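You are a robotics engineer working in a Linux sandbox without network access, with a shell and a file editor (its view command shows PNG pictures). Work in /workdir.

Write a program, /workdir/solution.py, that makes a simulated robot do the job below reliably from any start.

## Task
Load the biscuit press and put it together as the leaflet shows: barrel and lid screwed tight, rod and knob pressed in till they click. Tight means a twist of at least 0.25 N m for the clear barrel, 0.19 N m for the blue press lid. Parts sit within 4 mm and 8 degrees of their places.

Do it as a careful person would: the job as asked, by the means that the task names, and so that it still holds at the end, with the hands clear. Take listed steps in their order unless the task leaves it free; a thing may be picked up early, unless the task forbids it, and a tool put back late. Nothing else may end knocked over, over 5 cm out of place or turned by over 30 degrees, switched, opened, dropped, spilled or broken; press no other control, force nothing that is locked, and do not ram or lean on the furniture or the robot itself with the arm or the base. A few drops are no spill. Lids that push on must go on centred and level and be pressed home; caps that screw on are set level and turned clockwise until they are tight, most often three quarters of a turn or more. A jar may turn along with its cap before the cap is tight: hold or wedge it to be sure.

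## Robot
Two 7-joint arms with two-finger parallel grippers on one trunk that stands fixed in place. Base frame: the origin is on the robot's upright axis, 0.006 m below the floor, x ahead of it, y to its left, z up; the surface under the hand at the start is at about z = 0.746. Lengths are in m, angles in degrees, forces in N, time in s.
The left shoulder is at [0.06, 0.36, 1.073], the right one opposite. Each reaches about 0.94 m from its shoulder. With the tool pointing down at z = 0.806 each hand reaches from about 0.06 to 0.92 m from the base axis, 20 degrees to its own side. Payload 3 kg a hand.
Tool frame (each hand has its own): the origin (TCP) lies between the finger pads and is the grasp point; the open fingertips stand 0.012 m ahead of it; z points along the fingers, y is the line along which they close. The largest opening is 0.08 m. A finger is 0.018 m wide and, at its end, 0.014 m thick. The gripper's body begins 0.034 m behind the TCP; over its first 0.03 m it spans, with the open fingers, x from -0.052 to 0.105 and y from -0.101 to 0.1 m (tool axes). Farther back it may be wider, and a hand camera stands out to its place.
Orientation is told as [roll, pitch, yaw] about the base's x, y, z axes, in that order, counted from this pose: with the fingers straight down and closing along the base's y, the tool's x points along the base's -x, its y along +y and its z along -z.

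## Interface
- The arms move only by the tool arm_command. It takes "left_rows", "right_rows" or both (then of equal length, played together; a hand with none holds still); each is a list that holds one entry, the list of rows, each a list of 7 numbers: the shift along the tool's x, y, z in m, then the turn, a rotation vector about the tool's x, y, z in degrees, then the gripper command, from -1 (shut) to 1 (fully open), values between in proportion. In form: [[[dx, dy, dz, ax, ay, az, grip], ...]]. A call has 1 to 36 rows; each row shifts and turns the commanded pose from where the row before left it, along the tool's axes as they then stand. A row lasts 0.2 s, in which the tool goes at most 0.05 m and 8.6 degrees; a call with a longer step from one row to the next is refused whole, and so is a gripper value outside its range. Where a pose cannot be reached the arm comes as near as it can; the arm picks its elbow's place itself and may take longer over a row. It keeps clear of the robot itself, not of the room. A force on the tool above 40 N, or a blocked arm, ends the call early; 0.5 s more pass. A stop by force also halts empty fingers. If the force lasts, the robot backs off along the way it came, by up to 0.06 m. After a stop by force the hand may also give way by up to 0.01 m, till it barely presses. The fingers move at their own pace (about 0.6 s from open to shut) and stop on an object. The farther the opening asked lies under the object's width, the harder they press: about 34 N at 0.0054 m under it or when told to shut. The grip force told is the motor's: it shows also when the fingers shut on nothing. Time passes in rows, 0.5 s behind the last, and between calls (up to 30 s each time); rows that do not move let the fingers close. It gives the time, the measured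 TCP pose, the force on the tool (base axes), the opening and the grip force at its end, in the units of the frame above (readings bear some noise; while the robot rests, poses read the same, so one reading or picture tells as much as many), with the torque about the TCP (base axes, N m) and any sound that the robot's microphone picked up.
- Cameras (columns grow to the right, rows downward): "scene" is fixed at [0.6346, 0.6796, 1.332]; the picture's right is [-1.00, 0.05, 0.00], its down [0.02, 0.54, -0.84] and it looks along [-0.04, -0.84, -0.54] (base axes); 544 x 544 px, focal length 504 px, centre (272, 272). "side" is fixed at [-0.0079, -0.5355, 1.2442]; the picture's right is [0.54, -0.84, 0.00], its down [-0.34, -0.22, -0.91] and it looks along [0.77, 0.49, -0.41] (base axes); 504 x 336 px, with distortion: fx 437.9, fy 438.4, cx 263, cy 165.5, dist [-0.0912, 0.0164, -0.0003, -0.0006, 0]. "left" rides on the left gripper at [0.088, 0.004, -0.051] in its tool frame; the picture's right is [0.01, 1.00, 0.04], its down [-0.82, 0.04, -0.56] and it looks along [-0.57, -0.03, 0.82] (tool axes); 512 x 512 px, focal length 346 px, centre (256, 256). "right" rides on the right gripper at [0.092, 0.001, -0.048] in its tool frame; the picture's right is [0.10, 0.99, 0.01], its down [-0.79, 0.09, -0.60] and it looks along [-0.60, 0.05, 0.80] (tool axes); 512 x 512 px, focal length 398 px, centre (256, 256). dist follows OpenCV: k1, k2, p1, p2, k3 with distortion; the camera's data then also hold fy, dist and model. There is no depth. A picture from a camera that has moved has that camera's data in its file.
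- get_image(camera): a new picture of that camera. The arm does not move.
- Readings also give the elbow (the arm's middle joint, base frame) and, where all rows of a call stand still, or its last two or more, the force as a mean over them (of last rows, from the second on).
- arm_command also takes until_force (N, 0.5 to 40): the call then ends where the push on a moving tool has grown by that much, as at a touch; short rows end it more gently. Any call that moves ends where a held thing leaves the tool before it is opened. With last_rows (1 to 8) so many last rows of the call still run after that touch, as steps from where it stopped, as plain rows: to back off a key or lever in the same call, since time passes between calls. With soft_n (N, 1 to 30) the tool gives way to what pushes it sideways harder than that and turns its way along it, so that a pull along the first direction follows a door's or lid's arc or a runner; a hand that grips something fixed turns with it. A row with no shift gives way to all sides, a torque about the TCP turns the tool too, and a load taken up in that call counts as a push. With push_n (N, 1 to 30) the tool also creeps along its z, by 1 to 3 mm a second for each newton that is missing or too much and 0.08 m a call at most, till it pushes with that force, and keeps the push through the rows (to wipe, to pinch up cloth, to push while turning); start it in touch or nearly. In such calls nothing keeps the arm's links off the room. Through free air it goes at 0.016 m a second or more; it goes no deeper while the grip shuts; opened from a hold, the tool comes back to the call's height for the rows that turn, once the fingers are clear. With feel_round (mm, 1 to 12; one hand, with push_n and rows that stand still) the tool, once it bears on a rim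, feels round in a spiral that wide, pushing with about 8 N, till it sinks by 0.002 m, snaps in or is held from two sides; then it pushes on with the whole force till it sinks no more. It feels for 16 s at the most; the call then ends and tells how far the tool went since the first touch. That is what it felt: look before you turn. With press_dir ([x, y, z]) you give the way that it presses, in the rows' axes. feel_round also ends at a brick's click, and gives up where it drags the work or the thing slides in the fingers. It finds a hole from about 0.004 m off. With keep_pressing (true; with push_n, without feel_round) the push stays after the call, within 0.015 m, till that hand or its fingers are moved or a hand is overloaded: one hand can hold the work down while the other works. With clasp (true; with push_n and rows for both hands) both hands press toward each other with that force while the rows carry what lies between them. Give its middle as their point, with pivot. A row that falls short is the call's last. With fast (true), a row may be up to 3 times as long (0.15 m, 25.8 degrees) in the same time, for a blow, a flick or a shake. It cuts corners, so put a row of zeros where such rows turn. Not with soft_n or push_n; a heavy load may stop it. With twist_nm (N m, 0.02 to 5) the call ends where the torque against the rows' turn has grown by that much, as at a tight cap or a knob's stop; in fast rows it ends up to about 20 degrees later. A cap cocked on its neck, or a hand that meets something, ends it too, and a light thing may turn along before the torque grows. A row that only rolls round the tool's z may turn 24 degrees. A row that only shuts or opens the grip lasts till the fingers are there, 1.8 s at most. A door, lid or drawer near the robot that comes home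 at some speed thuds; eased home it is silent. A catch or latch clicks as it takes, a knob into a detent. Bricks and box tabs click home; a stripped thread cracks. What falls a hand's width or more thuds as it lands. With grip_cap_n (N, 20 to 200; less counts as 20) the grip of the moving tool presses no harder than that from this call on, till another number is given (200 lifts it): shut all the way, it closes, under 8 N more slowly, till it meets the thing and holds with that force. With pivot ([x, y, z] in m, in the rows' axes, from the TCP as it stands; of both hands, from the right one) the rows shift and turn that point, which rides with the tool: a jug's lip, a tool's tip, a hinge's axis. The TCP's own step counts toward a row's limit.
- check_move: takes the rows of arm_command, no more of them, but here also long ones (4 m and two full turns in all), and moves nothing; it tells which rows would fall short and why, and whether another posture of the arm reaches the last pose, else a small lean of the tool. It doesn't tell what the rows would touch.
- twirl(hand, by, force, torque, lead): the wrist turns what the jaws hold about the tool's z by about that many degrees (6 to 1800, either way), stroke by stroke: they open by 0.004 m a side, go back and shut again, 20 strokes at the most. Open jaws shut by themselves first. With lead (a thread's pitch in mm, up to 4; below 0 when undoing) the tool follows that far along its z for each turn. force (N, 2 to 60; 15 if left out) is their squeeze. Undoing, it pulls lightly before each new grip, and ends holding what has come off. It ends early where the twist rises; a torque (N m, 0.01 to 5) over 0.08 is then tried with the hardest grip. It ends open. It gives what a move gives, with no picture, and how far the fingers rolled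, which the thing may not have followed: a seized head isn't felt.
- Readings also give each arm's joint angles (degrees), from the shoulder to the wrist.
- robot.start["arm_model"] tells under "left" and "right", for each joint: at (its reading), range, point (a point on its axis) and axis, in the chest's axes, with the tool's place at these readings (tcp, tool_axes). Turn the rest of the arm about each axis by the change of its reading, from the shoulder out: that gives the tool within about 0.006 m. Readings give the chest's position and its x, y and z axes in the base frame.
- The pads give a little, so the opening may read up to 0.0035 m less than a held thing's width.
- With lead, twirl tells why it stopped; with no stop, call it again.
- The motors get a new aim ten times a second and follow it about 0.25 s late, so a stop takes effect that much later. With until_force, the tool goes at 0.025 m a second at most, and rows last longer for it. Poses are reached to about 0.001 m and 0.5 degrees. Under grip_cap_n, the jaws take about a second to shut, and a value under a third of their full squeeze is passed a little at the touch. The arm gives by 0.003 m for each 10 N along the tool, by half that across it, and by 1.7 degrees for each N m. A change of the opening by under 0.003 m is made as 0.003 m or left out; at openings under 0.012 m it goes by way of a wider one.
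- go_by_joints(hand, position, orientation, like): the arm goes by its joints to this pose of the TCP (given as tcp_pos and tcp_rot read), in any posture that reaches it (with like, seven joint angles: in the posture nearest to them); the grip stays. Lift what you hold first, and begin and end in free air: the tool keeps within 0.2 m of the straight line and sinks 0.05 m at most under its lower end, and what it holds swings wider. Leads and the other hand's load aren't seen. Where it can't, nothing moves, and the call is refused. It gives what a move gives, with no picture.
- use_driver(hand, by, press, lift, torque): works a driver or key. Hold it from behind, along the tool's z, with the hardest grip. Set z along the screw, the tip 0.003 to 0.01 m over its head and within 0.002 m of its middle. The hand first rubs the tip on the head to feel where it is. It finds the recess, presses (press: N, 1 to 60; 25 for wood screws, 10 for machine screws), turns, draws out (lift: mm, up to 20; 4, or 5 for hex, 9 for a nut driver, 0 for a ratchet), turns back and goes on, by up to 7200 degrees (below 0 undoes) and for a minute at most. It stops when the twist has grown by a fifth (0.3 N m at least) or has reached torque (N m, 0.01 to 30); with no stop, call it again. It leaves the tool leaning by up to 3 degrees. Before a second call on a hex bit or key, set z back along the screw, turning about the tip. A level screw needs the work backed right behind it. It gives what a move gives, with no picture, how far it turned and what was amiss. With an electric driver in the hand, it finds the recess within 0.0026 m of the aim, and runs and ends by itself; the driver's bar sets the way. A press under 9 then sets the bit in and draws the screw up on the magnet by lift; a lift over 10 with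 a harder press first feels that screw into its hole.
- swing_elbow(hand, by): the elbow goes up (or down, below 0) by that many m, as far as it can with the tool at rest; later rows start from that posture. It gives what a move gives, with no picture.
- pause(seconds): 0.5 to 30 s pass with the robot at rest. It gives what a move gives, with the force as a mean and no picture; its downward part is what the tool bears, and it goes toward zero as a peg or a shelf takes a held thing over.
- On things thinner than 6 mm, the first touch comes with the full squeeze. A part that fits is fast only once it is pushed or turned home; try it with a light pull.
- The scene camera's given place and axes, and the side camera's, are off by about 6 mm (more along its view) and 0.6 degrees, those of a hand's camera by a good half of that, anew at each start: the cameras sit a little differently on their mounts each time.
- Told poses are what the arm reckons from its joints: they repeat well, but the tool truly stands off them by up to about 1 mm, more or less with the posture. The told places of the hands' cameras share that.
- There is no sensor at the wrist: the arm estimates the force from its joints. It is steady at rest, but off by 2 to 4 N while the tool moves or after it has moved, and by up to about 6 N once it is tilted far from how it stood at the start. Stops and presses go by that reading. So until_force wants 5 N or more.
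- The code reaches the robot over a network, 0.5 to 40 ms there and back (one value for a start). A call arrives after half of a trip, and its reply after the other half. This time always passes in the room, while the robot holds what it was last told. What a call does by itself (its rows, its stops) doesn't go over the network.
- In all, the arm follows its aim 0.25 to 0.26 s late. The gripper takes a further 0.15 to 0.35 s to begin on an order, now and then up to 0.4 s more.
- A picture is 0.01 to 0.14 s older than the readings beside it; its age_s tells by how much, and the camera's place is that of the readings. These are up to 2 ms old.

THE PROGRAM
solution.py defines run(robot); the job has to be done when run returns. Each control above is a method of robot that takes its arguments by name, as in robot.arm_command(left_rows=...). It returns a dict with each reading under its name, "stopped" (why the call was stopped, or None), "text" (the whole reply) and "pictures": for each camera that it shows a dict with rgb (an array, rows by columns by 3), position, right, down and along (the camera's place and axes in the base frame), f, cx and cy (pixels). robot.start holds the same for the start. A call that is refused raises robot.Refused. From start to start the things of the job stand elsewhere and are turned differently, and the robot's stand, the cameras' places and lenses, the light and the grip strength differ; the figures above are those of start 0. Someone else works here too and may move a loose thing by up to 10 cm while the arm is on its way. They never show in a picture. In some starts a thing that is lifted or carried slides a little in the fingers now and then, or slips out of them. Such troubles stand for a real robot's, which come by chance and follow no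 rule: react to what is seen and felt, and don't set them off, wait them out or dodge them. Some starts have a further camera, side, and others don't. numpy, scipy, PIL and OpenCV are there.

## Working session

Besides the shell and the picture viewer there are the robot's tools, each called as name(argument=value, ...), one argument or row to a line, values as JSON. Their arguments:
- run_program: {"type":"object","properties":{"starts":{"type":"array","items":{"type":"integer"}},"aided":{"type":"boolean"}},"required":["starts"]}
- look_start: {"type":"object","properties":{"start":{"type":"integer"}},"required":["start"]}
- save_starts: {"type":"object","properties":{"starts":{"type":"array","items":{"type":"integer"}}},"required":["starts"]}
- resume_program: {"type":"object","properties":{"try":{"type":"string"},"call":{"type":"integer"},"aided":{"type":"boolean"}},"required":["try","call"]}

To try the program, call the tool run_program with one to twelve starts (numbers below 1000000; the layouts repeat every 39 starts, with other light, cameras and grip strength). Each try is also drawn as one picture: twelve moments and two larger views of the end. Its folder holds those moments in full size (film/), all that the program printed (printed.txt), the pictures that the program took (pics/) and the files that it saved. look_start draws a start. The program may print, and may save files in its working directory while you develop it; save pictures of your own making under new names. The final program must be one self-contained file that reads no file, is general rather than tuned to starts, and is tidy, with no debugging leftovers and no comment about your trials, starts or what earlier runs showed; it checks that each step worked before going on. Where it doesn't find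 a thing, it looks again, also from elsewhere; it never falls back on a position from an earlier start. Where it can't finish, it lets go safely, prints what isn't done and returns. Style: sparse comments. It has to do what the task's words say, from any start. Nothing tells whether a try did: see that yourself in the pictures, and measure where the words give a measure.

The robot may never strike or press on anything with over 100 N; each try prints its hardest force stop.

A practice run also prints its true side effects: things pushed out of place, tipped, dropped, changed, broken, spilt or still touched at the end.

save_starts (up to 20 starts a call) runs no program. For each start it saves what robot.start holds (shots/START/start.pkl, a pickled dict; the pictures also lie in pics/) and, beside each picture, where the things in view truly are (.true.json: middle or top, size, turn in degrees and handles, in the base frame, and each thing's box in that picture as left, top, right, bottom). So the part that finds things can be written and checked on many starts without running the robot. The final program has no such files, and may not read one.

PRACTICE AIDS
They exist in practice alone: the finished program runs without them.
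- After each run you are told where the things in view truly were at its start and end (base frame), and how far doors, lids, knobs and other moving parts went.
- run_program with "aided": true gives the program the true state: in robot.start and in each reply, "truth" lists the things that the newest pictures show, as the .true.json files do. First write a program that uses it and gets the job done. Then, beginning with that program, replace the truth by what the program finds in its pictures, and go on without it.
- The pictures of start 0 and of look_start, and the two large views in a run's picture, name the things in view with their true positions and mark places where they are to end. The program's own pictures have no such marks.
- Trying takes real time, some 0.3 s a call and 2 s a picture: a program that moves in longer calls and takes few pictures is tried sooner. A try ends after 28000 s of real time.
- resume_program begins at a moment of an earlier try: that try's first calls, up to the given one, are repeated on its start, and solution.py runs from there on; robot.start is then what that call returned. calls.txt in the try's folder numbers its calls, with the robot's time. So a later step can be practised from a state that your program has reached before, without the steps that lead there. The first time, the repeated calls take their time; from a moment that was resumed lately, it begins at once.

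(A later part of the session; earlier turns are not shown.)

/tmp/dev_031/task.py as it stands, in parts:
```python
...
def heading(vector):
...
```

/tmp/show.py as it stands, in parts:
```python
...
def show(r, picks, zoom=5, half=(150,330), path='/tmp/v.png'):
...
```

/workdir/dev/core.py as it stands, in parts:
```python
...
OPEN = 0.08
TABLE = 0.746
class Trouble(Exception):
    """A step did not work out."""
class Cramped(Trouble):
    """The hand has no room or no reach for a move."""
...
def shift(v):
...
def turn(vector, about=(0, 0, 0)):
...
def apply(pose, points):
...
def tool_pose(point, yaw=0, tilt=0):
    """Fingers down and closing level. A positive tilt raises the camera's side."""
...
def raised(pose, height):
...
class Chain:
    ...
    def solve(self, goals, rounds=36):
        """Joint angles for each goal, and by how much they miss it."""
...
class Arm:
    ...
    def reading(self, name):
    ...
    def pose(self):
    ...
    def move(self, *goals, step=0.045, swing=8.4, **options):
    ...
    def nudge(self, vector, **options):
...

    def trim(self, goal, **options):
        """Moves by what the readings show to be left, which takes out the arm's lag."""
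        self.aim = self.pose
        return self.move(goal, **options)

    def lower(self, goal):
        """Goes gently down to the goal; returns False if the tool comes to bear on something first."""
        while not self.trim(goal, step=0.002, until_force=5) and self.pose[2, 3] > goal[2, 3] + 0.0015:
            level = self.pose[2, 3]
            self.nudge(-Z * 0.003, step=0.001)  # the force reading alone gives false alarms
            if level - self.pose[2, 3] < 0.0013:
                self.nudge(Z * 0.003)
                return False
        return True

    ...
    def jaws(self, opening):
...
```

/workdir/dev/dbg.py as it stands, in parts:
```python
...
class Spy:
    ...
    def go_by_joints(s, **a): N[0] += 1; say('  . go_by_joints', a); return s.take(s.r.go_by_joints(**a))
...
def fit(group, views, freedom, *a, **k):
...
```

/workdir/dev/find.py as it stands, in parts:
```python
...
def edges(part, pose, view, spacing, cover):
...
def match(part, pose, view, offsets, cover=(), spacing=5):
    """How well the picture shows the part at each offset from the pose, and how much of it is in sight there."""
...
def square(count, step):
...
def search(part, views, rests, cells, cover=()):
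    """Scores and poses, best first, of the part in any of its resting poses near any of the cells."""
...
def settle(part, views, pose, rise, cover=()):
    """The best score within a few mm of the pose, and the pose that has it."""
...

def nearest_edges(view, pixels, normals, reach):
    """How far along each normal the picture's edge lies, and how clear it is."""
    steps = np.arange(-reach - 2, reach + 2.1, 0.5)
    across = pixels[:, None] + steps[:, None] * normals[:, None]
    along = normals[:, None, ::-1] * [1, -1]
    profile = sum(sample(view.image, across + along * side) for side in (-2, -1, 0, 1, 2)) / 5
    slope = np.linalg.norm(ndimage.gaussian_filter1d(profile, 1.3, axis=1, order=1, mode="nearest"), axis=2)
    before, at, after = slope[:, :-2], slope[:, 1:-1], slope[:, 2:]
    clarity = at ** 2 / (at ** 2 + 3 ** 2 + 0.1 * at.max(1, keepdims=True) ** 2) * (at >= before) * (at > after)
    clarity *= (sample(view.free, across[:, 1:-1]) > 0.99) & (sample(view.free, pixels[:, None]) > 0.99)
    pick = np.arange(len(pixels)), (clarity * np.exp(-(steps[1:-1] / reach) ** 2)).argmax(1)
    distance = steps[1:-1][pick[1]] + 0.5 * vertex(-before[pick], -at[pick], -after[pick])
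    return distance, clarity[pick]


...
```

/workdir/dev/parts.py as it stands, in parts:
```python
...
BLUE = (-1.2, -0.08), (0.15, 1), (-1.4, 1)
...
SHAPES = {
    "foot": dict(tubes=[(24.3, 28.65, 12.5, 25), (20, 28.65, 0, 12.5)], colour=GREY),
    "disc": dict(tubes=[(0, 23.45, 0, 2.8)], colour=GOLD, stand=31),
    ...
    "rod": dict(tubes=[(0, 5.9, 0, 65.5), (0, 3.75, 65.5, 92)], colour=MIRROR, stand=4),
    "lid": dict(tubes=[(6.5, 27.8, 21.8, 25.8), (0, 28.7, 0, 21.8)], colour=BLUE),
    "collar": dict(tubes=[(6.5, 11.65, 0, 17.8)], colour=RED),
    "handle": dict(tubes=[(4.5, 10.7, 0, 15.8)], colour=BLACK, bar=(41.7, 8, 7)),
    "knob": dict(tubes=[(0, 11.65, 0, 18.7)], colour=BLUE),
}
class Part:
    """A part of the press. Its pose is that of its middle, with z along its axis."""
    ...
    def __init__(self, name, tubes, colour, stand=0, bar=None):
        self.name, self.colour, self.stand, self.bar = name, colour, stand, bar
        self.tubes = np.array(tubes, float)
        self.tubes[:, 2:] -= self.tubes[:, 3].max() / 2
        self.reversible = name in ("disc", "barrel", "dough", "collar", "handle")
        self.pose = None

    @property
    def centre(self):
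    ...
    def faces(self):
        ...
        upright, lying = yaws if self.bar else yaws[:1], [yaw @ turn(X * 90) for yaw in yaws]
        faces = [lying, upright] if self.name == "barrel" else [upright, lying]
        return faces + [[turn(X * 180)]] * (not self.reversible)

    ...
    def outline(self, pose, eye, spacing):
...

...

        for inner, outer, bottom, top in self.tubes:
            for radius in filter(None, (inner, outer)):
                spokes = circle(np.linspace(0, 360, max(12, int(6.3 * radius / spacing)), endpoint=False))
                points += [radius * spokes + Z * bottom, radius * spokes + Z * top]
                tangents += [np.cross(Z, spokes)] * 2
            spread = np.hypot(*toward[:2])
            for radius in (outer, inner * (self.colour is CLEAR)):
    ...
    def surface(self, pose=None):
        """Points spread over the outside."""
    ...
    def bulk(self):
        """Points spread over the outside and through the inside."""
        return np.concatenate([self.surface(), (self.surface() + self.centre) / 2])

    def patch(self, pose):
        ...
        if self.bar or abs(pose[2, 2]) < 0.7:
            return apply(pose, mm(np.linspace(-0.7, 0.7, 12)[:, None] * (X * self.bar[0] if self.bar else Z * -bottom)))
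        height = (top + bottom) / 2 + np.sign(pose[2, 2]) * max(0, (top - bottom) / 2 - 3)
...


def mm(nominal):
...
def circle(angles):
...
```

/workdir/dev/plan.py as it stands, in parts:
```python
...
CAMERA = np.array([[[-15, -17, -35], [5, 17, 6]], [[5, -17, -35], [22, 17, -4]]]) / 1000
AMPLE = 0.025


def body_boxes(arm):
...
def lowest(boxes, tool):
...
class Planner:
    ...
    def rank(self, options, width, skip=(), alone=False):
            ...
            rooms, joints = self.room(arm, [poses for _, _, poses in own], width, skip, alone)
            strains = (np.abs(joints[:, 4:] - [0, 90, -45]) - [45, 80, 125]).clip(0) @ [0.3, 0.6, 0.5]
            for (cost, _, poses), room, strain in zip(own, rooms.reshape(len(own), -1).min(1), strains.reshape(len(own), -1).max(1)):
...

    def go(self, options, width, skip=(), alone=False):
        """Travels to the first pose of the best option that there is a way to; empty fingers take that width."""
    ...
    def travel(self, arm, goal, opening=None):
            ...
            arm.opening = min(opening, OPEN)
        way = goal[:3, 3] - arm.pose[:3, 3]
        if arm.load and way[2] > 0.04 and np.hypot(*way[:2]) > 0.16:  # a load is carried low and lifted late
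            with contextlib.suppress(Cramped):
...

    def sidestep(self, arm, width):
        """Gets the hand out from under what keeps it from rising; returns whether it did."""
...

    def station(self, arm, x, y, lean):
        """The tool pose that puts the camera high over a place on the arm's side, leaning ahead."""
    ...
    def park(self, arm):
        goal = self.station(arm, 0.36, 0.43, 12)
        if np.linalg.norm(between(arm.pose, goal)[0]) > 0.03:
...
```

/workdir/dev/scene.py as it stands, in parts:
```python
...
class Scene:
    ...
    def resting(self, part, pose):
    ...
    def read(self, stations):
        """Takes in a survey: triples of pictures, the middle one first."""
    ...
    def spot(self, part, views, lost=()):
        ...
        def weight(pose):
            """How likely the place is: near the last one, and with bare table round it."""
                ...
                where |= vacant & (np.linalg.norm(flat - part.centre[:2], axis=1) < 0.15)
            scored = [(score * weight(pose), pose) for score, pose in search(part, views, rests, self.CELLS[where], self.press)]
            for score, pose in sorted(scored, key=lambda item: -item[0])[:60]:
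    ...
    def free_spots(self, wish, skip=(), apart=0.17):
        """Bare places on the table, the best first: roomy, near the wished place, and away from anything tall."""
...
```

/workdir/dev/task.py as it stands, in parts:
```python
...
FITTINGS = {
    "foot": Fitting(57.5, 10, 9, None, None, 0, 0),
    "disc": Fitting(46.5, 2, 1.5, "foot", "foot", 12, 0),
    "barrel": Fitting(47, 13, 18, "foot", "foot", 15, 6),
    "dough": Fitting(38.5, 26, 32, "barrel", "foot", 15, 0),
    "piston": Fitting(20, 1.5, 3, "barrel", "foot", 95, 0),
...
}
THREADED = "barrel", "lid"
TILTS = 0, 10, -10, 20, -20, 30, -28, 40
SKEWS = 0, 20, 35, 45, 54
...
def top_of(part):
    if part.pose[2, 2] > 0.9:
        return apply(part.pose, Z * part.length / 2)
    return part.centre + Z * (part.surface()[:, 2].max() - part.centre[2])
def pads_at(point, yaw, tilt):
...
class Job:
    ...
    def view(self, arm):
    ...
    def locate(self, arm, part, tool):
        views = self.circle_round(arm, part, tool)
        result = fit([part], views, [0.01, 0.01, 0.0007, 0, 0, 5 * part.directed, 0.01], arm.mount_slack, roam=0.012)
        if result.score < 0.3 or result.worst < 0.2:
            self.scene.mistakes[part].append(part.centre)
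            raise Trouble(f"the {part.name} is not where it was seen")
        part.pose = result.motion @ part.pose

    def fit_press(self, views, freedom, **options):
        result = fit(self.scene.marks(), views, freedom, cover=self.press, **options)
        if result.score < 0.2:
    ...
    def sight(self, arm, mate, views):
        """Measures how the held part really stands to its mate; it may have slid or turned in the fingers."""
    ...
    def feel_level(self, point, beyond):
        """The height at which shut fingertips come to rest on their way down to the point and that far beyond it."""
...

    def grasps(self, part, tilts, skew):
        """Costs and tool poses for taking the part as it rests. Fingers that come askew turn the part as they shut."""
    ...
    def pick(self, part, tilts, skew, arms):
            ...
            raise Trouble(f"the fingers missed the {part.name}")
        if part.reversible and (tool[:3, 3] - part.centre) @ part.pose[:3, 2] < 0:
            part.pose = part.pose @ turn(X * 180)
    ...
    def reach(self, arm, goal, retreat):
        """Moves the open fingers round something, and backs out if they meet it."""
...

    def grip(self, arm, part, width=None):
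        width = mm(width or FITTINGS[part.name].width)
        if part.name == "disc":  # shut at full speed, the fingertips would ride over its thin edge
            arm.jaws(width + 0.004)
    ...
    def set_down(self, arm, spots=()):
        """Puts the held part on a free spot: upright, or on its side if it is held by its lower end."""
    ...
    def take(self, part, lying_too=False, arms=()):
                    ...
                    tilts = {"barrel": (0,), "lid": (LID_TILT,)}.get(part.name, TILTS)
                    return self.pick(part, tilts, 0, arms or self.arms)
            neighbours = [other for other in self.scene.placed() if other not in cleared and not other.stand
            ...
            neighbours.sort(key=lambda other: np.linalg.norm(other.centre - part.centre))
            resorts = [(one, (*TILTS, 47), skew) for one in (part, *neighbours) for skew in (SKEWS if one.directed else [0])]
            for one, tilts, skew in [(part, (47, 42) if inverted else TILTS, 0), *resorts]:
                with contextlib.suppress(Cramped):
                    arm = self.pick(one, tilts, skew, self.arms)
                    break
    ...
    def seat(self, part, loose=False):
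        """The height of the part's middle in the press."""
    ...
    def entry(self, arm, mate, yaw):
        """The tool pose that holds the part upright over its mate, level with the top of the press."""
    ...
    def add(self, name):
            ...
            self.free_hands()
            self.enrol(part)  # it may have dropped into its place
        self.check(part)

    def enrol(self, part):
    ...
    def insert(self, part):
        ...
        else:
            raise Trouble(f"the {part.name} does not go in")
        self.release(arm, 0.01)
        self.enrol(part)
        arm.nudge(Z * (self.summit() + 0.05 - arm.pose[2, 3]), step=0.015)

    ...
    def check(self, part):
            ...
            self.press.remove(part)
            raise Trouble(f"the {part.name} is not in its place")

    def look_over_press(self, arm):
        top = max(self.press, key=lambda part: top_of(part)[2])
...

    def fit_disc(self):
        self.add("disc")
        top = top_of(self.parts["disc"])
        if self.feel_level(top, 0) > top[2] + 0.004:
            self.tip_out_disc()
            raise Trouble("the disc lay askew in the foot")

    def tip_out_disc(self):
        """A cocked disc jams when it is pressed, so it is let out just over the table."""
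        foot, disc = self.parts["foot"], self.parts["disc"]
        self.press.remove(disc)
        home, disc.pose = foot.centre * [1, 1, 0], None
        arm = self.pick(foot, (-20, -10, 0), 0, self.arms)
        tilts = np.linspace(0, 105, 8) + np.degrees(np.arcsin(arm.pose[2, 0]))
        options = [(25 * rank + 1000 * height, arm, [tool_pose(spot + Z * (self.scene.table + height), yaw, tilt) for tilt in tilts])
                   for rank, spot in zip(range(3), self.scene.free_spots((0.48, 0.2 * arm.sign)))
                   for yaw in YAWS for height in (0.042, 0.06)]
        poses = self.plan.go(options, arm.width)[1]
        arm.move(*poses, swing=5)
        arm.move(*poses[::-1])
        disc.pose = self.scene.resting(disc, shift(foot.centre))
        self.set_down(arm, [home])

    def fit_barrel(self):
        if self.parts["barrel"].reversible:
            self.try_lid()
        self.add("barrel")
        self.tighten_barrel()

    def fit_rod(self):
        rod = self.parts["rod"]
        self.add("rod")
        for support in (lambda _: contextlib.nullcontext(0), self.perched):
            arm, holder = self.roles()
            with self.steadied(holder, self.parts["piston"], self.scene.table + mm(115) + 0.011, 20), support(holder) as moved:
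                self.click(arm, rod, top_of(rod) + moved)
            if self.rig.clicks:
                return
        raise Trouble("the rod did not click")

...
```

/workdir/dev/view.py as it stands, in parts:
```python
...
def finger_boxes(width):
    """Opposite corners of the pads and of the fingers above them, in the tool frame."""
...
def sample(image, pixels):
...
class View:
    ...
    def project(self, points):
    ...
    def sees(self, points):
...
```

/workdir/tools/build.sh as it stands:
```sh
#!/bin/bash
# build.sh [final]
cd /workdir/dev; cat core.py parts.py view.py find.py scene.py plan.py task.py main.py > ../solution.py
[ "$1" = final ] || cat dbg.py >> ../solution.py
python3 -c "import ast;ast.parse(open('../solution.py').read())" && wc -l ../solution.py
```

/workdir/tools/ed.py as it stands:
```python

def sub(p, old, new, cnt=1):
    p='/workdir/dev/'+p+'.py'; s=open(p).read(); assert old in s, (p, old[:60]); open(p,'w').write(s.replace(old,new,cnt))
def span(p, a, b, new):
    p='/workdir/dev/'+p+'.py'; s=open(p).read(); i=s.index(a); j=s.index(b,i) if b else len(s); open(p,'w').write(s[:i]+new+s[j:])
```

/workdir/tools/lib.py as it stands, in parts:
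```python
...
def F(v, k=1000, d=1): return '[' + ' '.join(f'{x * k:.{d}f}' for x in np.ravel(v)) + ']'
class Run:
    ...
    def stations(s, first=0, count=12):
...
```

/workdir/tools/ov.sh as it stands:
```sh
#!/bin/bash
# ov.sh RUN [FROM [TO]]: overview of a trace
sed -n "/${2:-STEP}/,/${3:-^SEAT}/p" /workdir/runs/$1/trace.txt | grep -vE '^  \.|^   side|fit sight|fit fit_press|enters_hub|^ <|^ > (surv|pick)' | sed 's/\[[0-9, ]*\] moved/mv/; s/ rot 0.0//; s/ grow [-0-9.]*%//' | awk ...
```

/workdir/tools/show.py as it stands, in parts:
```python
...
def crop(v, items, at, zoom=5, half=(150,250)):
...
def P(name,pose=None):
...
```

```bash
cd /workdir && tools/ov.sh 053_start154 "STEP 0" "STEP.*dough" | grep -E "lid|FAILED" | cut -c1-130; cat tools/crops.py; python -W ignore tools/crops.py 053_start154 lid
```

```text
   spot lid [812 -185 756] z1.0 0 score 0.67 rival 0.19 err [-3 2 5] tilt 0
 > try_lid 214
  fit locate lid mv [0.2 -1.5 0.1] err [-0.4 -0.0 0.8] tilt 0 score 0.78 0.76
  SIGHT lid shift [-0.3 0.1 -0.1] turn [-0.2 0.6 -0.2] relerr [-0.0 -0.9 0.4] blind [0.3 -1.0 0.4] tilt 1
FAILED 289 screw in the barrel Slipped('the lid slipped out of the fingers') ['fit_barrel', 'try_lid', 'set_down', 'go', 'travel',
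   presence foot 0.70/1 barrel 0.48/1 dough 0.69/3 piston 0.64/1 rod 0.36/2 lid 0.00/38 collar 0.70/2 handle 0.52/3 knob 0.65/2
   spot lid [800 -150 752] z-1.0 0 score 0.71 rival 0.05 err [0 3 1] tilt 0
FAILED 435 screw in the barrel Slipped('the barrel slipped out of the fingers') ['fit_barrel', 'add', 'insert', 'take', 'pick', 'n
   presence foot 0.69/4 barrel 0.36/3 dough 0.70/3 piston 0.54/1 rod 0.30/2 lid 0.78/1 collar 0.68/2 handle 0.55/3 knob 0.66/2
exec(open('/workdir/tools/show.py').read())
def truepose(t,name):
    return shift(t['centre'])@turn(Z*t['yaw'])@(turn(Y*90) if name=='barrel' and 45<t['tilt']<135 else np.eye(4))
n,name=sys.argv[1:3]; first=int(sys.argv[3]) if len(sys.argv)>3 else 0
r=Run(n); first=next(i for i,e in enumerate(r.log) if e['n']>=first); T=r.log[first+35]['T']; Part.scale=r.log[-1]['k']; p=P(name,truepose(T[name],name)); ims=[]
for s in r.stations(first):
    v=s[0]
    if v.sees(p.centre):
        sc=match(p,p.pose,v,square(3,0.0015))[0].max(); im=crop(v,[],p.centre,zoom=2,half=(110,110)).copy(); cv2.putText(im,'%.2f'%sc,(3,18),0,0.6,(255,0,0),2); ims.append(im)
        print(F(np.median(sample(v.hues,v.project(p.patch(p.pose))),0),1,2),end=' ')
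Image.fromarray(np.hstack(ims[:7])).save('/tmp/m.png')
[-0.41 0.50 -0.29] [-0.31 0.47 -0.09] [-0.34 0.48 0.03] [-0.36 0.49 -0.18] [-0.39 0.49 -0.25] 
```

View /tmp/m.png

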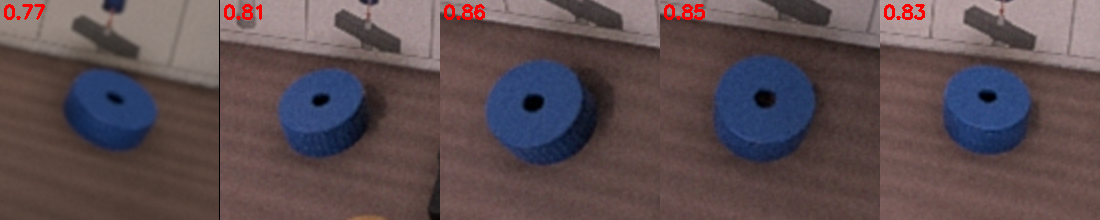

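```bash
cd /workdir && cat > /tmp/d.py <<'EOF'
exec(open('/workdir/tools/show.py').read())
r=Run('053_start154'); f=[f for f in r.fits if f['who']=='locate' and 'lid' in f['group'] and 1042<f['views'][0]<1056][0]
vs=[r.view(n) for n in f['views']]; Part.scale=vs[0].e['k']; t=vs[0].e['T']['lid']; print(t)
p=Part('lid',tubes=[(6.5, 27.8, 21.8, 25.8), (6.5, 28.7, 10, 21.8),(24.3,28.7,0,10)],colour=BLUE); p.pose=shift(t['centre'])@turn(X*180)
a=[crop(v,[],p.centre,zoom=3,half=(240,240)) for v in vs]+[crop(vs[1],[(p,p.pose,(255,0,0))],p.centre,zoom=3,half=(240,240))]
Image.fromarray(np.hstack(a)[::-1,::-1]).save('/tmp/m.png')
EOF
python -W ignore /tmp/d.py
```

```text
{'name': 'blue press lid', 'centre': [0.497, -0.247, 0.751], 'size': [0.058, 0.058, 0.026], 'yaw': 106.0, 'tilt': 180, 'foot_top_z': [0.738, 0.764], 'call': 1045}
```

View /tmp/m.png

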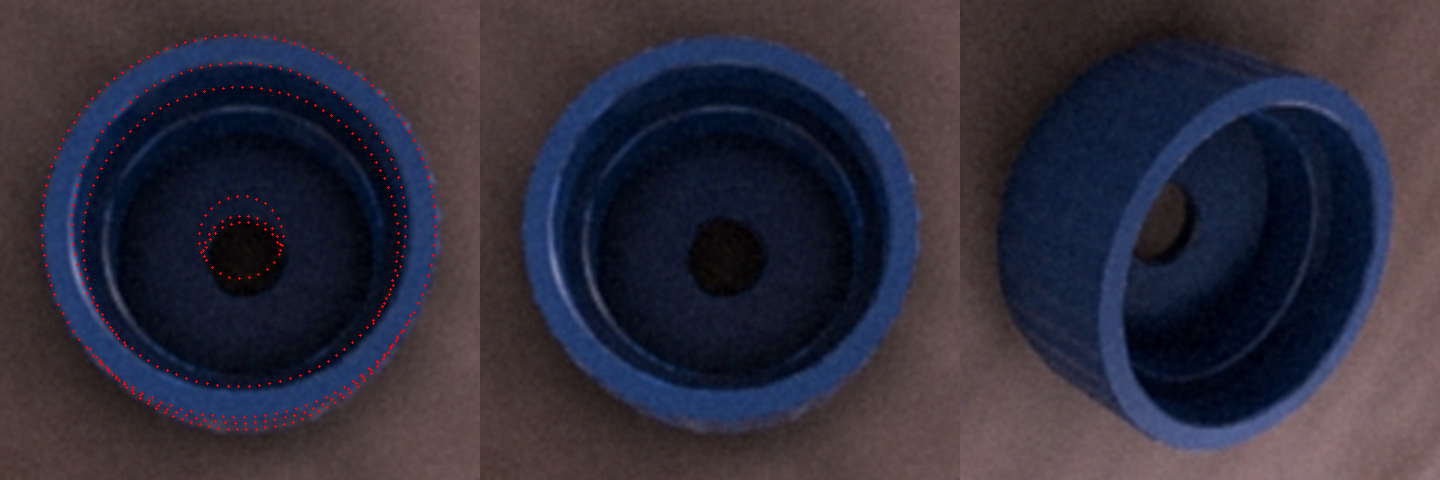

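```bash
cd /workdir && cat > /tmp/e.py <<'EOF'
exec(open('/workdir/tools/ed.py').read())
sub('parts','[(6.5, 27.8, 21.8, 25.8), (0, 28.7, 0, 21.8)]','[(6.5, 27.8, 21.8, 25.8), (21, 28.7, 10, 21.8), (24.3, 28.7, 0, 10)]')
sub('parts','"knob": dict(tubes=[(0, 11.65, 0, 18.7)]','"knob": dict(tubes=[(0, 11.65, 10, 18.7), (4, 11.65, 0, 10)]')
sub('parts','[(24.3, 28.65, 12.5, 25), (20, 28.65, 0, 12.5)]','[(24.3, 28.65, 12.5, 25), (20, 28.6, 0, 12.5)]')
sub('parts','''        for inner, outer, bottom, top in self.tubes:
            for radius in filter(None, (inner, outer)):
                spokes = circle(np.linspace(0, 360, max(12, int(6.3 * radius / spacing)), endpoint=False))
                points += [radius * spokes + Z * bottom, radius * spokes + Z * top]
                tangents += [np.cross(Z, spokes)] * 2
            spread''','''        rims = [rim for tube in self.tubes for rim in itertools.product(tube[:2], tube[2:])]
        for radius, height in rims:
            if radius and rims.count((radius, height)) == 1:  # flush joints do not show
                spokes = circle(np.linspace(0, 360, max(12, int(6.3 * radius / spacing)), endpoint=False))
                points.append(radius * spokes + Z * height)
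                tangents.append(np.cross(Z, spokes))
        for inner, outer, bottom, top in self.tubes:
            spread''')
sub('parts','(X * self.bar[0] if self.bar else Z * -bottom)))','(X * self.bar[0] if self.bar else Z * self.tubes[:, 3].max())))')
sub('parts','''        faces = [lying, upright] if self.name == "barrel" else [upright, lying]
        return faces + [[turn(X * 180)]] * (not self.reversible)''','''        faces = {"barrel": [lying, upright], "disc": [upright]}.get(self.name, [upright, lying])
        return faces + [[turn(X * 180)]] * self.one_sided''')
sub('parts','''        self.pose = None
''','''        self.one_sided = name in ("foot", "piston", "lid", "knob")
        self.pose = None
''')
sub('find','''def nearest_edges(''','''def evidence(part, pose, views):
    """How many more of the part's edges show than are missing; unlike a score, it favours the pose that explains more."""
    found = [(match(part, pose, view, square(1, 0.0005), (), 2.5), edges(part, pose, view, 2.5, ())[0]) for view in views]
    return sum((score.max() - 0.35) * sight.max() * len(points) for (score, sight), points in found)


def nearest_edges(''')
EOF
python /tmp/e.py; cat > /tmp/d.py <<'EOF'
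exec(open('/workdir/tools/show.py').read())
out=collections.defaultdict(list)
for name in sorted(glob.glob('/workdir/runs/053*'))+sorted(glob.glob('/workdir/runs/047*')):
  r=Run(os.path.basename(name))
  for f in r.fits:
    n=list(f['group'])[0]
    if f['who']!='locate' or n not in ('foot','piston','lid','knob') or f['result'][3]<0.3: continue
    try: vs=[r.view(k) for k in f['views']]
    except KeyError: continue
    Part.scale=vs[0].e['k']; t=vs[-1].e['T'][n]; pose=f['result'][0]@f['group'][n]
    if abs(pose[2,2])<0.9: continue
    p=P(n); up=shift(pose[:3,3])
    out[n,'close',t['tilt']>90].append('%.0f'%(evidence(p,up,vs)-evidence(p,up@turn(X*180),vs)))
  vs=[s[0] for s in r.stations()]; Part.scale=r.log[36]['k']
  for n in ('foot','piston','lid','knob'):
    up=r.log[36]['poses'][n]; near=[v for v in vs if v.sees(up[:3,3])]; p=P(n)
    out[n,'far',False].append('%.0f'%(evidence(p,up,near)-evidence(p,up@turn(X*180),near)))
r=Run('053_start154')
for c in (930,1060):
    i=next(i for i,e in enumerate(r.log) if e['n']>=c); vs=[s[0] for s in r.stations(i)]; e=r.log[i+36]; up=shift(e['poses']['lid'][:3,3]); Part.scale=e['k']; near=[v for v in vs if v.sees(up[:3,3])]; p=P('lid')
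    out['lid','far',True].append('%.0f'%(evidence(p,up,near)-evidence(p,up@turn(X*180),near)))
for k in sorted(out): print(k,*out[k])
EOF
python -W ignore /tmp/d.py; sed -n '/set_down 521/,/^  . 555/p' runs/053_start163/trace.txt | grep -v squeeze| sed 's/Tz [-0-9. ]*//; s/right hand out of reach, approached as f//; s/(1 is at the shoulder)//' | cut -c1-210 | head -24
```

```text
('foot', 'close', False) 73 2 -33 66 43 43 57 102 85 24 30 54 35 24 82 84 62 35
('foot', 'far', False) 117 110 91 82 181 187 167 142 87 123 131 119 214 94
('knob', 'close', False) 11 7 9 9 7 8 9 8 9
('knob', 'far', False) 17 10 15 14 16 22 22 19 18 9 7 19 15 15
('lid', 'close', False) 236 134 207 218 216 259 262 195 239 239 199 189 240 220 237 233 225 259 258 222 217 224 237 229 219 207 200
('lid', 'close', True) -82 -110 -22 -28
('lid', 'far', False) 217 177 98 219 168 228 393 225 168 377 334 228 344 252
('lid', 'far', True) -61 -47
('piston', 'close', False) 170 173 181 157 137 177 179 171 168 178
('piston', 'far', False) 99 207 194 319 224 240 273 89 120 155 402 98 412 226
 > set_down 521 right
  . 522 go/travel r 18 646 [682.3 -246.5 789.5] [-4 18 -176] F [-1 -0 -1] w 57.5 34.5 !! {'': 'row 6 (row 6: joint 5, 6 at its end ; short by 0.012 m and 6.0 degrees)'} [1 54 15 77 163 -33 17]
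  . 523 go/travel r 12 646 [680.1 -246.9 789.3] [-4 18 -177] F [-0 0 -3] w 57.5 34.1 !! {'': 'row 1 (row 1: joint 5, 6 at its end ; short by 0.012 m and 6.0 degrees)'} [1 54 15 77 163 -33 17]
  . 524 go/travel r 12 647 [676.1 -247.1 788.7] [-4 17 -178] F [-0 0 -3] w 57.5 33.9 !! {'': 'row 1 (row 1: joint 5, 6 at its end ; short by 0.011 m and 6.0 degrees)'} [1 54 14 78 163 -33 18]
  . 525 go/travel r 12 648 [672.3 -247.6 788.9] [-5 17 -179] F [0 1 -3] w 57.5 34.2 !! {'': 'row 1 (row 1: joint 5, 6 at its end ; short by 0.011 m and 6.0 degrees)'} [1 53 14 79 164 -33 19]
  . 526 go/travel r 12 649 [669.3 -248.0 788.2] [-5 16 -179] F [-0 0 -4] w 57.5 33.6 !! {'': 'row 1 (row 1: joint 5, 6 at its end ; short by 0.012 m and 5.0 degrees)'} [1 53 15 79 164 -33 19]
  . 527 go/travel r 12 649 [666.9 -247.4 788.4] [-4 16 -179] F [-1 -0 -3] w 57.5 34.0 !! {'': 'row 1 (row 1: joint 5, 6 at its end ; short by 0.011 m and 5.0 degrees)'} [2 53 14 80 164 -33 19]
  . 528 go/travel r 12 650 [659.7 -248.3 788.2] [-6 15 179] F [-0 0 -2] w 57.5 33.8 !! {'': 'row 1 (row 1: joint 5, 6 at its end ; short by 0.008 m and 6.0 degrees)'} [1 52 14 82 165 -32 21]
  . 529 go/travel r 18 651 [653.8 -248.7 787.9] [-6 14 176] F [0 0 -2] w 57.5 34.1 !! {'': 'row 1 (row 1: joint 5, 6 at its end ; short by 0.003 m and 3.0 degrees)'} [1 51 14 82 165 -33 23]
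  . 530 go/travel r 12 652 [651.3 -249.1 788.4] [-6 14 177] F [-0 1 -3] w 57.5 33.6 !! {'': 'row 1 (row 1: joint 5, 6 at its end ; short by 0.011 m and 7.0 degrees)'} [0 51 15 83 165 -33 23]
  . 531 go/travel r 18 653 [645.3 -248.8 787.5] [-7 13 174] F [0 0 -2] w 57.5 33.3 !! {'': 'row 1 (row 1: joint 5, 6 at its end ; short by 0.003 m and 3.0 degrees)'} [0 50 15 84 165 -32 26]
  . 532 go/travel r 15 653 [642.1 -248.7 788.5] [-6 13 175] F [0 0 -2] w 57.5 34.3 !! {'': 'row 1 (row 1: joint 5, 6 at its end ; short by 0.005 m and 5.0 degrees)'} [0 50 15 85 164 -33 25]
  . 533 go/travel r 18 654 [636.1 -249.6 787.9] [-8 12 172] F [0 -1 -1] w 57.5 34.3 !! {'': 'row 1 (row 1: joint 5, 6 at its end ; short by 0.003 m and 4.0 degrees)'} [-1 50 16 86 165 -33 27]
 < set_down 533 TROUBLE there is no free way for the hand
 < try_lid 533 TROUBLE there is no free way for the hand
FAILED 533 screw in the barrel Cramped('there is no free way for the hand') ['fit_barrel', 'try_lid', 'take', 'set_down', 'go']
 > set_down 536 right
  . 537 go/travel r 12 658 [634.0 -249.3 787.9] [-8 12 172] F [-0 0 -1] w 57.5 33.7 !! {'': 'row 1 (row 1: joint 5, 6 at its end ; short by 0.009 m and 5.0 degrees)'} [-1 49 16 87 165 -32 27]
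  . 538 go/travel r 12 659 [632.1 -249.6 787.9] [-8 11 172] F [-1 0 -1] w 57.5 34.0 !! {'': 'row 1 (row 1: joint 5, 6 at its end ; short by 0.009 m and 5.0 degrees)'} [-1 49 16 87 165 -32 28]
  . 539 go/travel r 12 660 [628.4 -250.0 786.9] [-8 11 171] F [-1 -1 -3] w 57.5 34.4 !! {'': 'row 1 (row 1: joint 5, 6 at its end ; short by 0.008 m and 5.0 degrees)'} [-1 49 16 88 165 -32 28]
  . 540 go/travel r 12 660 [625.4 -249.6 787.0] [-8 10 170] F [-1 0 -2] w 57.5 34.5 !! {'': 'row 1 (row 1: joint 5, 6 at its end ; short by 0.008 m and 6.0 degrees)'} [-1 49 16 88 165 -32 30]
  . 541 go/travel r 12 661 [623.2 -249.6 786.8] [-8 10 170] F [-0 0 -2] w 57.5 34.2 !! {'': 'row 1 (row 1: joint 5, 6 at its end ; short by 0.008 m and 5.0 degrees)'} [-1 48 16 89 165 -32 30]
  . 542 go/travel r 12 662 [620.1 -250.1 787.1] [-8 10 169] F [0 0 -2] w 57.5 33.6 !! {'': 'row 1 (row 1: joint 5, 6 at its end ; short by 0.008 m and 6.0 degrees)'} [-2 48 17 89 165 -32 31]
  . 543 go/travel r 12 663 [618.0 -250.1 786.5] [-8 9 169] F [0 0 -1] w 57.5 34.3 !! {'': 'row 1 (row 1: joint 5, 6 at its end ; short by 0.008 m and 5.0 degrees)'} [-1 48 17 89 165 -33 31]
```

```bash
cd /workdir && cat > /tmp/d.py <<'EOF'
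exec(open('/workdir/tools/show.py').read())
def lift(disc,views):
    heights=np.arange(-0.003,0.012,0.0005); patch=square(11,mm(1))+top_of(disc)
    like=[np.corrcoef([sample(view.hues,view.project(patch+Z*h))[:,2] for view in views])[0,1] for h in heights]
    return '%.1f/%.2f/%.2f'%(1e3*heights[np.argmax(like)],max(like),max(like[:11]))
for name in sorted(glob.glob('/workdir/runs/053*'))+sorted(glob.glob('/workdir/runs/04[24678]*')):
  try: r=Run(os.path.basename(name))
  except Exception: continue
  for f in [f for f in r.fits if f['who']=='refined' and 'disc' in f['group']]:
    vs=[r.view(n) for n in f['views']]; Part.scale=vs[0].e['k']; e=vs[0].e
    d=P('disc',e['poses']['disc'])
    print(e['T']['disc']['tilt'],lift(d,vs),end='; ')
r=Run('053_start159'); vs=[r.view(n) for n in (305,308)]; e=vs[0].e; Part.scale=e['k']; d=P('disc',e['poses']['disc']); print(e['T']['disc'],e['table'])
found=[(*settle(d,vs,shift(d.centre)@turn(circle(b)*t),0.006),b,t) for b,t in [(0,0),*itertools.product(range(0,360,30),(10,20,30))]]
found.sort(key=lambda x:-x[0]); print([(round(x[0],2),x[2:]) for x in found[:4]],[x[0] for x in found if x[3]==0]); d.pose=found[0][1]
res=fit([d],vs,[0.003,0.003,0.003,5,5,0,0],(0.0005,0.05),roam=0); d.pose=res.motion@d.pose; print(res.score,F(d.centre),np.degrees(np.arccos(d.pose[2,2])))
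Image.fromarray(np.hstack([crop(v,[(d,d.pose,(255,0,0))],d.centre,zoom=3,half=(300,260)) for v in vs])[::-1,::-1]).save('/tmp/m.png')
EOF
python -W ignore /tmp/d.py
```

```text
0 0.0/0.94/0.94; 23 6.0/0.73/0.42; 0 6.5/0.56/0.43; 0 1.0/0.97/0.97; 0 0.5/0.91/0.91; 0 1.0/0.94/0.94; 0 0.0/0.88/0.88; Traceback (most recent call last):
  File "/tmp/d.py", line 12, in <module>
    print(e['T']['disc']['tilt'],lift(d,vs),end='; ')
                                 ~~~~^^^^^^
  File "/tmp/d.py", line 4, in lift
    like=[np.corrcoef([sample(view.hues,view.project(patch+Z*h))[:,2] for view in views])[0,1] for h in heights]
          ~~~~~~~~~~~~~~~~~~~~~~~~~~~~~~~~~~~~~~~~~~~~~~~~~~~~~~~~~~~~~~~~~~~~~~~~~~~~~~~^^^^^
IndexError: invalid index to scalar variable.
```

View /tmp/m.png

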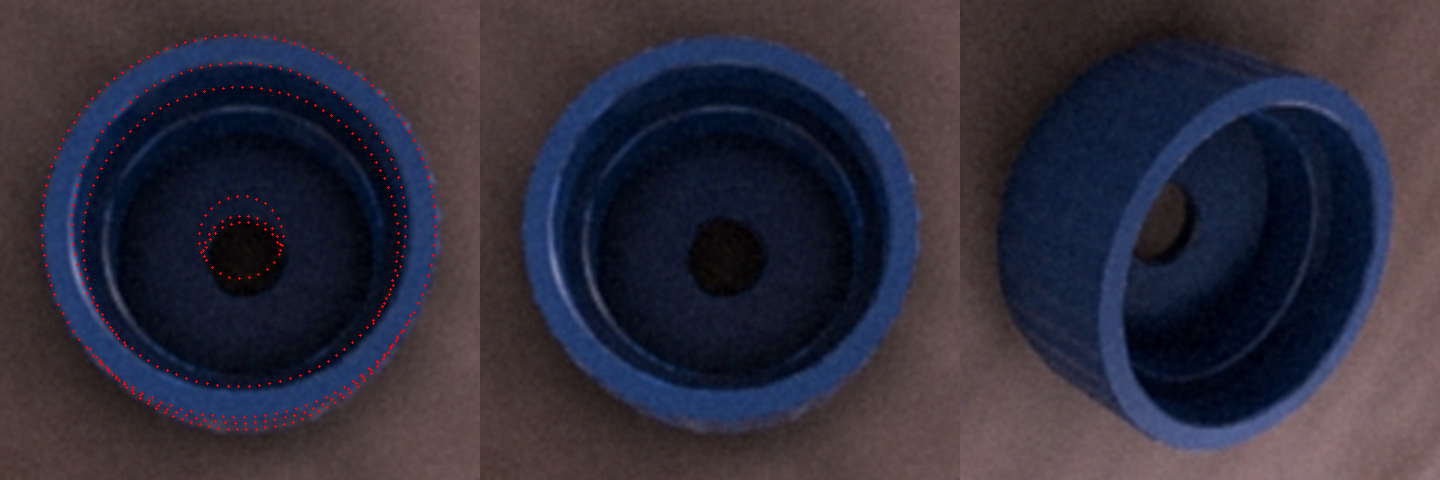

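```bash
cd /workdir && sed -i "s/if f\['who'\]=='refined' and 'disc' in f\['group'\]\]/if f['who']=='refined' and 'disc' in f['group'] and len(f['views'])==2]/; s/sample(view.hues,view.project(patch+Z\*h))\[:,2\]/np.linalg.norm(sample(view.grain,view.project(patch+Z*h)),axis=1)/; s/square(11,mm(1))/square(22,mm(0.5))/" /tmp/d.py && python -W ignore /tmp/d.py
```

```text
0 0.5/0.84/0.84; 23 7.5/0.32/0.26; 0 0.0/0.79/0.79; 0 1.0/0.73/0.73; 0 0.5/0.78/0.78; 0 1.0/0.83/0.83; 0 0.0/0.69/0.69; 0 0.0/0.76/0.76; 0 0.0/0.62/0.62; 0 -0.5/0.75/0.75; 0 0.0/0.66/0.66; 0 0.5/0.79/0.79; 0 0.0/0.83/0.83; 0 1.0/0.52/0.52; 0 0.5/0.72/0.72; 0 0.0/0.66/0.66; 0 2.5/0.49/0.47; 0 0.5/0.85/0.85; 0 0.0/0.74/0.74; 0 2.0/0.63/0.63; 0 0.5/0.85/0.85; 0 0.0/0.76/0.76; 0 0.0/0.87/0.87; 0 0.5/0.70/0.70; 30 6.0/0.13/0.05; 30 11.5/0.15/0.03; 37 11.5/0.18/0.00; 33 3.5/0.30/0.25; 28 4.0/0.27/0.22; {'name': 'star disc', 'centre': [0.562, 0.118, 0.764], 'size': [0.049, 0.049, 0.003], 'yaw': -64.0, 'tilt': 19, 'foot_top_z': [0.753, 0.775], 'call': 305} 0.7322
[(np.float64(0.6), (270, 20)), (np.float64(0.6), (300, 20)), (np.float64(0.52), (270, 10)), (np.float64(0.49), (300, 10))] [np.float64(0.40113823419743394)]
0.7258944 [561.7 118.5 763.6] 20.027101813808958
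```

View /tmp/m.png

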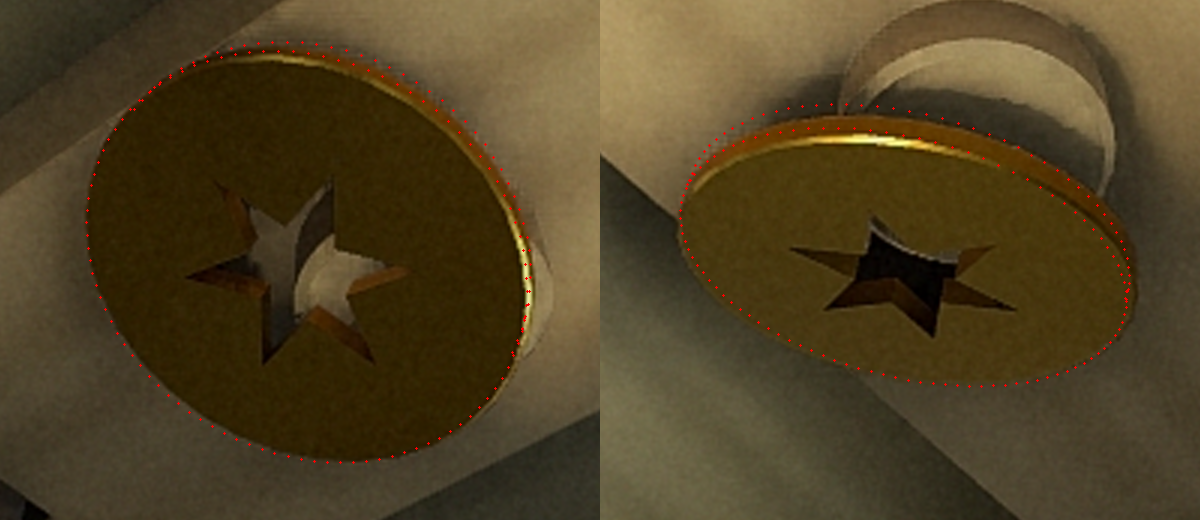

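```bash
cd /workdir && cat > /tmp/e.py <<'EOF'
exec(open('/workdir/tools/ed.py').read())
# orientation
sub('scene','''        part.pose = result.motion @ part.pose
        return 1 + result.growth''','''        part.pose = result.motion @ part.pose
        if part.one_sided and not part.lying:
            part.pose = max(part.pose, part.pose @ turn(X * 180), key=lambda pose: evidence(part, pose, near))
        return 1 + result.growth''')
sub('scene','''            scored = [(score * weight(pose), pose) for score, pose in search(''','''            prior = 1 if face is usual else 0.9
            scored = [(prior * score * weight(pose), pose) for score, pose in search(''')
sub('parts','return np.concatenate([self.surface(), (self.surface() + self.centre) / 2])','return np.concatenate([self.centre + share * (self.surface() - self.centre) for share in (1, 0.6, 0.2)])')
# wrist
sub('core','''    def lower(self, goal):''','''    def align(self, goal):
        for _ in range(6):
            if np.linalg.norm((self.pose - goal)[:2, 3]) > 0.00035:
                self.trim(goal)

    def swing_to(self, goal):
        """Goes by the joints, into the usual posture."""
        angles = Rotation.from_matrix((goal @ turn(Y * 180))[:3, :3]).as_euler("xyz", degrees=True)
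        self.rig.reply = self.rig.robot.go_by_joints(hand=self.side, position=goal[:3, 3].tolist(), orientation=angles.tolist(),
                                                     like=self.chain.solve(goal)[0][0].tolist())
        self.aim = self.pose

    def lower(self, goal):''')
sub('plan','''        way = goal[:3, 3] - arm.pose[:3, 3]
''','''        if abs(arm.reading("joint angles")[4]) > 150:
            self.unwind(arm)
        way = goal[:3, 3] - arm.pose[:3, 3]
''')
sub('plan','''    def sidestep(self''','''    def unwind(self, arm):
        """Rights a wrist that has flipped over, high above the table."""
        for _ in range(30):
            if arm.pose[2, 3] < TABLE + 0.33:
                arm.trim(raised(arm.pose, 0.04))
        arm.swing_to(self.station(arm, *PARKING))

    def sidestep(self''')
sub('plan','goal = self.station(arm, 0.36, 0.43, 12)','goal = self.station(arm, *PARKING)')
sub('plan','AMPLE = 0.025\n','AMPLE = 0.025\nPARKING = 0.36, 0.43, 12\n')
sub('plan','(np.abs(joints[:, 4:] - [0, 90, -45]) - [45, 80, 125]).clip(0) @ [0.3, 0.6, 0.5]','(np.abs(joints[:, 4:] - [0, 95, -45]) - [45, 75, 125]).clip(0) @ [0.3, 1.5, 0.5]')
# grasps
sub('task','THREADED = ','''# How a part may be taken: the hand's tilts, how far askew to the part it comes, and its yaws if the part is round.
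Approach = collections.namedtuple("Approach", "tilts skew yaws", defaults=(0, range(-180, 180, 15)))
THREADED = ''')
span('task','    def grasps(self','        if part.reversible and (tool','''    def grasps(self, part, tilts, skew, yaws):
        """Costs and tool poses for taking the part as it rests. Fingers that come askew turn the part as they shut."""
        fitting = FITTINGS[part.name]
        if part.lying:
            ends = [part.pose[:3, 2], -part.pose[:3, 2]][:1 + part.reversible]
            for end, tilt, roll, off in itertools.product(ends, (45, 0, -15, -25, -30, -36), (0, 8, -8, 15, -15, 22, -22), {skew, -skew}):
                point = part.centre + end * (part.length / 2 - mm(fitting.depth_lying))
                tool = turn(end * roll, point) @ pads_at(point, heading(end) + off + 180 * (tilt <= 0), tilt)
                yield 1.5 * abs(roll) - 0.5 * abs(tilt), tool
            return
        turns = [(0, yaw) for yaw in yaws]
        if part.bar or abs(part.pose[2, 2]) < 0.995:
            along = heading(part.pose[:3, 0 if part.bar else 2])
            turns = [(off, along + off + half) for off in {skew, -skew, 11, -11} for half in (0, 180)]
        for (off, yaw), tilt in itertools.product(turns, tilts):
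            yield abs(tilt - tilts[0]) + 2 * abs(off), pads_at(top_of(part) - Z * mm(fitting.depth), yaw, tilt)

    def ground(self, part):
        return self.scene.table + mm(25.5 * bool(part.stand))

    def choose_grasp(self, part, approach, arms, decide):
        floor = self.ground(part) + 0.0015
        cosine, sine, _ = circle(approach.skew)
        span = (mm(FITTINGS[part.name].width) + 0.018 * sine) / cosine
        for margin in (0.016, 0.007) if span < OPEN - 0.005 else ():
            opening = min(OPEN, span + margin)
            options = []
            for cost, tool in self.grasps(part, *approach):
                tips = lowest(finger_boxes(opening), tool)
                poses = [raised(tool, top_of(part)[2] + 0.012 - tips), raised(tool, max(0, floor - tips))]
                options += [(cost + 2000 * max(0, floor - tips), arm, poses) for arm in arms]
            with contextlib.suppress(Cramped):
                return decide(options, opening, [part])
        raise Cramped(f"there is no room to take the {part.name}")

    def pick(self, part, approach, arms):
        arm, (_, tool) = self.choose_grasp(part, approach, arms, self.plan.rank)[0]
        self.locate(arm, part, tool)
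        arm, (above, tool) = self.choose_grasp(part, approach, [arm], self.plan.go)
        opening = arm.opening
        self.reach(arm, tool, above)
        flat = top_of(part)[2] < self.ground(part) + 0.0045
        if flat:
            arm.lower(raised(tool, -0.006))
            arm.nudge(Z * 0.0005)
        if not self.grip(arm, part, gently=flat):
            arm.jaws(opening)
            arm.move(above)
            self.scene.mistakes[part].append(part.centre)
            raise Trouble(f"the fingers missed the {part.name}")
''')
sub('task','''    def grip(self, arm, part, width=None):''','''    def grip(self, arm, part, width=None, gently=False):''')
sub('task','''        if part.name == "disc":  # shut at full speed, the fingertips would ride over its thin edge''','''        if gently:  # shut at full speed, the fingertips would ride over a thin edge''')
sub('task','return self.pick(part, tilts, 0, arms or self.arms)','return self.pick(part, Approach(tilts), arms or self.arms)')
sub('task','''            resorts = [(one, (*TILTS, 47), skew) for one in (part, *neighbours) for skew in (SKEWS if one.directed else [0])]
            for one, tilts, skew in [(part, (47, 42) if inverted else TILTS, 0), *resorts]:
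                with contextlib.suppress(Cramped):
                    arm = self.pick(one, tilts, skew, self.arms)''','''            resorts = [(one, Approach((*TILTS, 47), skew)) for one in (part, *neighbours) for skew in (SKEWS if one.directed else [0])]
            for one, approach in [(part, Approach((47, 42) if inverted else TILTS)), *resorts]:
                with contextlib.suppress(Cramped):
                    arm = self.pick(one, approach, self.arms)''')
sub('task','    if part.pose[2, 2] > 0.9:\n        return apply(part.pose, Z * part.length / 2)','    if part.pose[2, 2] > 0.7:\n        return apply(part.pose, Z * part.length / 2)')
sub('task','''        result = fit([part], views, [0.01, 0.01, 0.0007, 0, 0, 5 * part.directed, 0.01], arm.mount_slack, roam=0.012)
''','''        result = fit([part], views, [0.01, 0.01, 0.0007, 0, 0, 5 * part.directed, 0.01], arm.mount_slack, roam=0.012)
        if part.name == "disc" and result.score < 0.72:  # after a fall it may lean on its stand, or lie beside it
            part.pose = leaning(part, views, (result.motion @ part.pose)[:3, 3], (0, 10, 20, 30), 0.006)
            result = fit([part], views, [0.003, 0.003, 0.003, 4, 4, 0, 0], arm.mount_slack, roam=0)
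''')
sub('find','''def evidence(''','''def leaning(part, views, centre, tilts, rise, cover=()):
    """The pose near the centre that matches best, among those that lean by one of the tilts."""
    leans = {tuple(circle(side) * tilt) for side in range(0, 360, 30) for tilt in tilts}
    return max((settle(part, views, shift(centre) @ turn(lean), rise, cover) for lean in leans), key=lambda item: item[0])[1]


def evidence(''')
sub('task','''            raise Trouble(f"the {part.name} does not go in")
''','''            raise Trouble(f"the {part.name} does not go in")
        if part.name == "disc":  # it is too thin to be guided in
            arm.align(raised(entry, arm.pose[2, 3] - entry[2, 3]))
''')
sub('task','''            self.enrol(part)  # it may have dropped into its place
        self.check(part)''','''            self.enrol(part)  # it may have dropped into its place
        return self.check(part)''')
sub('task','''            raise Trouble(f"the {part.name} is not in its place")
''','''            raise Trouble(f"the {part.name} is not in its place")
        return views
''')
span('task','    def fit_disc(self):','    def fit_barrel(self):','''    def fit_disc(self):
        disc = self.parts["disc"]
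        views = self.add("disc")
        # The star's edges in the two pictures coincide on the disc's seat only if it lies flat.
        patch = square(22, mm(0.5)) + top_of(disc)
        overlap = max(np.corrcoef([np.linalg.norm(sample(view.grain, view.project(patch + Z * rise)), axis=1) for view in views])[0, 1]
                      for rise in np.linspace(-0.003, 0.003, 13))
        rise = self.disc_rise() if overlap > 0.36 else np.inf
        if abs(rise) < 0.004:
            return
        self.press.remove(disc)
        if rise > 0:
            self.tip_out_disc(heading(leaning(disc, views, disc.centre + Z * 0.007, [27], 0.0015, self.press)[:3, 2]))
        raise Trouble("the disc did not lie flat in the foot")

    def disc_rise(self):
        """How far above the disc's place in the foot the fingertips come to rest."""
        disc = self.parts["disc"]
        top = np.array([*self.parts["foot"].centre[:2], self.seat(disc) + disc.length / 2])
        return self.feel_level(top, 0.007) - top[2]

    def tip_out_disc(self, low_side):
        """A cocked disc jams when it is pressed, so it is let out just over the table."""
        foot, disc = self.parts["foot"], self.parts["disc"]
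        home, disc.pose = foot.centre * [1, 1, 0], None
        arm = self.pick(foot, Approach((-20, -10, 0), 0, low_side + np.arange(-60, 61, 15)), self.arms)
        tilts = np.linspace(0, 110, 8) + np.degrees(np.arcsin(arm.pose[2, 0]))
        options = [(25 * rank + 1000 * height, arm, [tool_pose(spot + Z * (self.scene.table + height), yaw, tilt) for tilt in tilts])
                   for rank, spot in zip(range(3), self.scene.free_spots((0.48, 0.2 * arm.sign)))
                   for yaw in YAWS for height in (0.06, 0.09, 0.12)]
        poses = self.plan.go(options, arm.width)[1]
        arm.move(*poses, swing=5)
        arm.move(*poses[::-1])
        disc.pose = self.scene.resting(disc, shift(foot.centre))
        self.set_down(arm, [home])
        if self.disc_rise() > -0.004:
            self.enrol(disc)

''')
sub('core','''    def trim(self''','''    def trim(self''')
EOF
python /tmp/e.py && tools/build.sh; grep -n "pick(" dev/task.py; echo "053_start163 533 recover only 1" > resume.txt
```

```text
2047 ../solution.py
225:    def pick(self, part, approach, arms):
327:                    return self.pick(part, Approach(tilts), arms or self.arms)
334:                    arm = self.pick(one, approach, self.arms)
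713:        arm = self.pick(foot, Approach((-20, -10, 0), 0, low_side + np.arange(-60, 61, 15)), self.arms)
```

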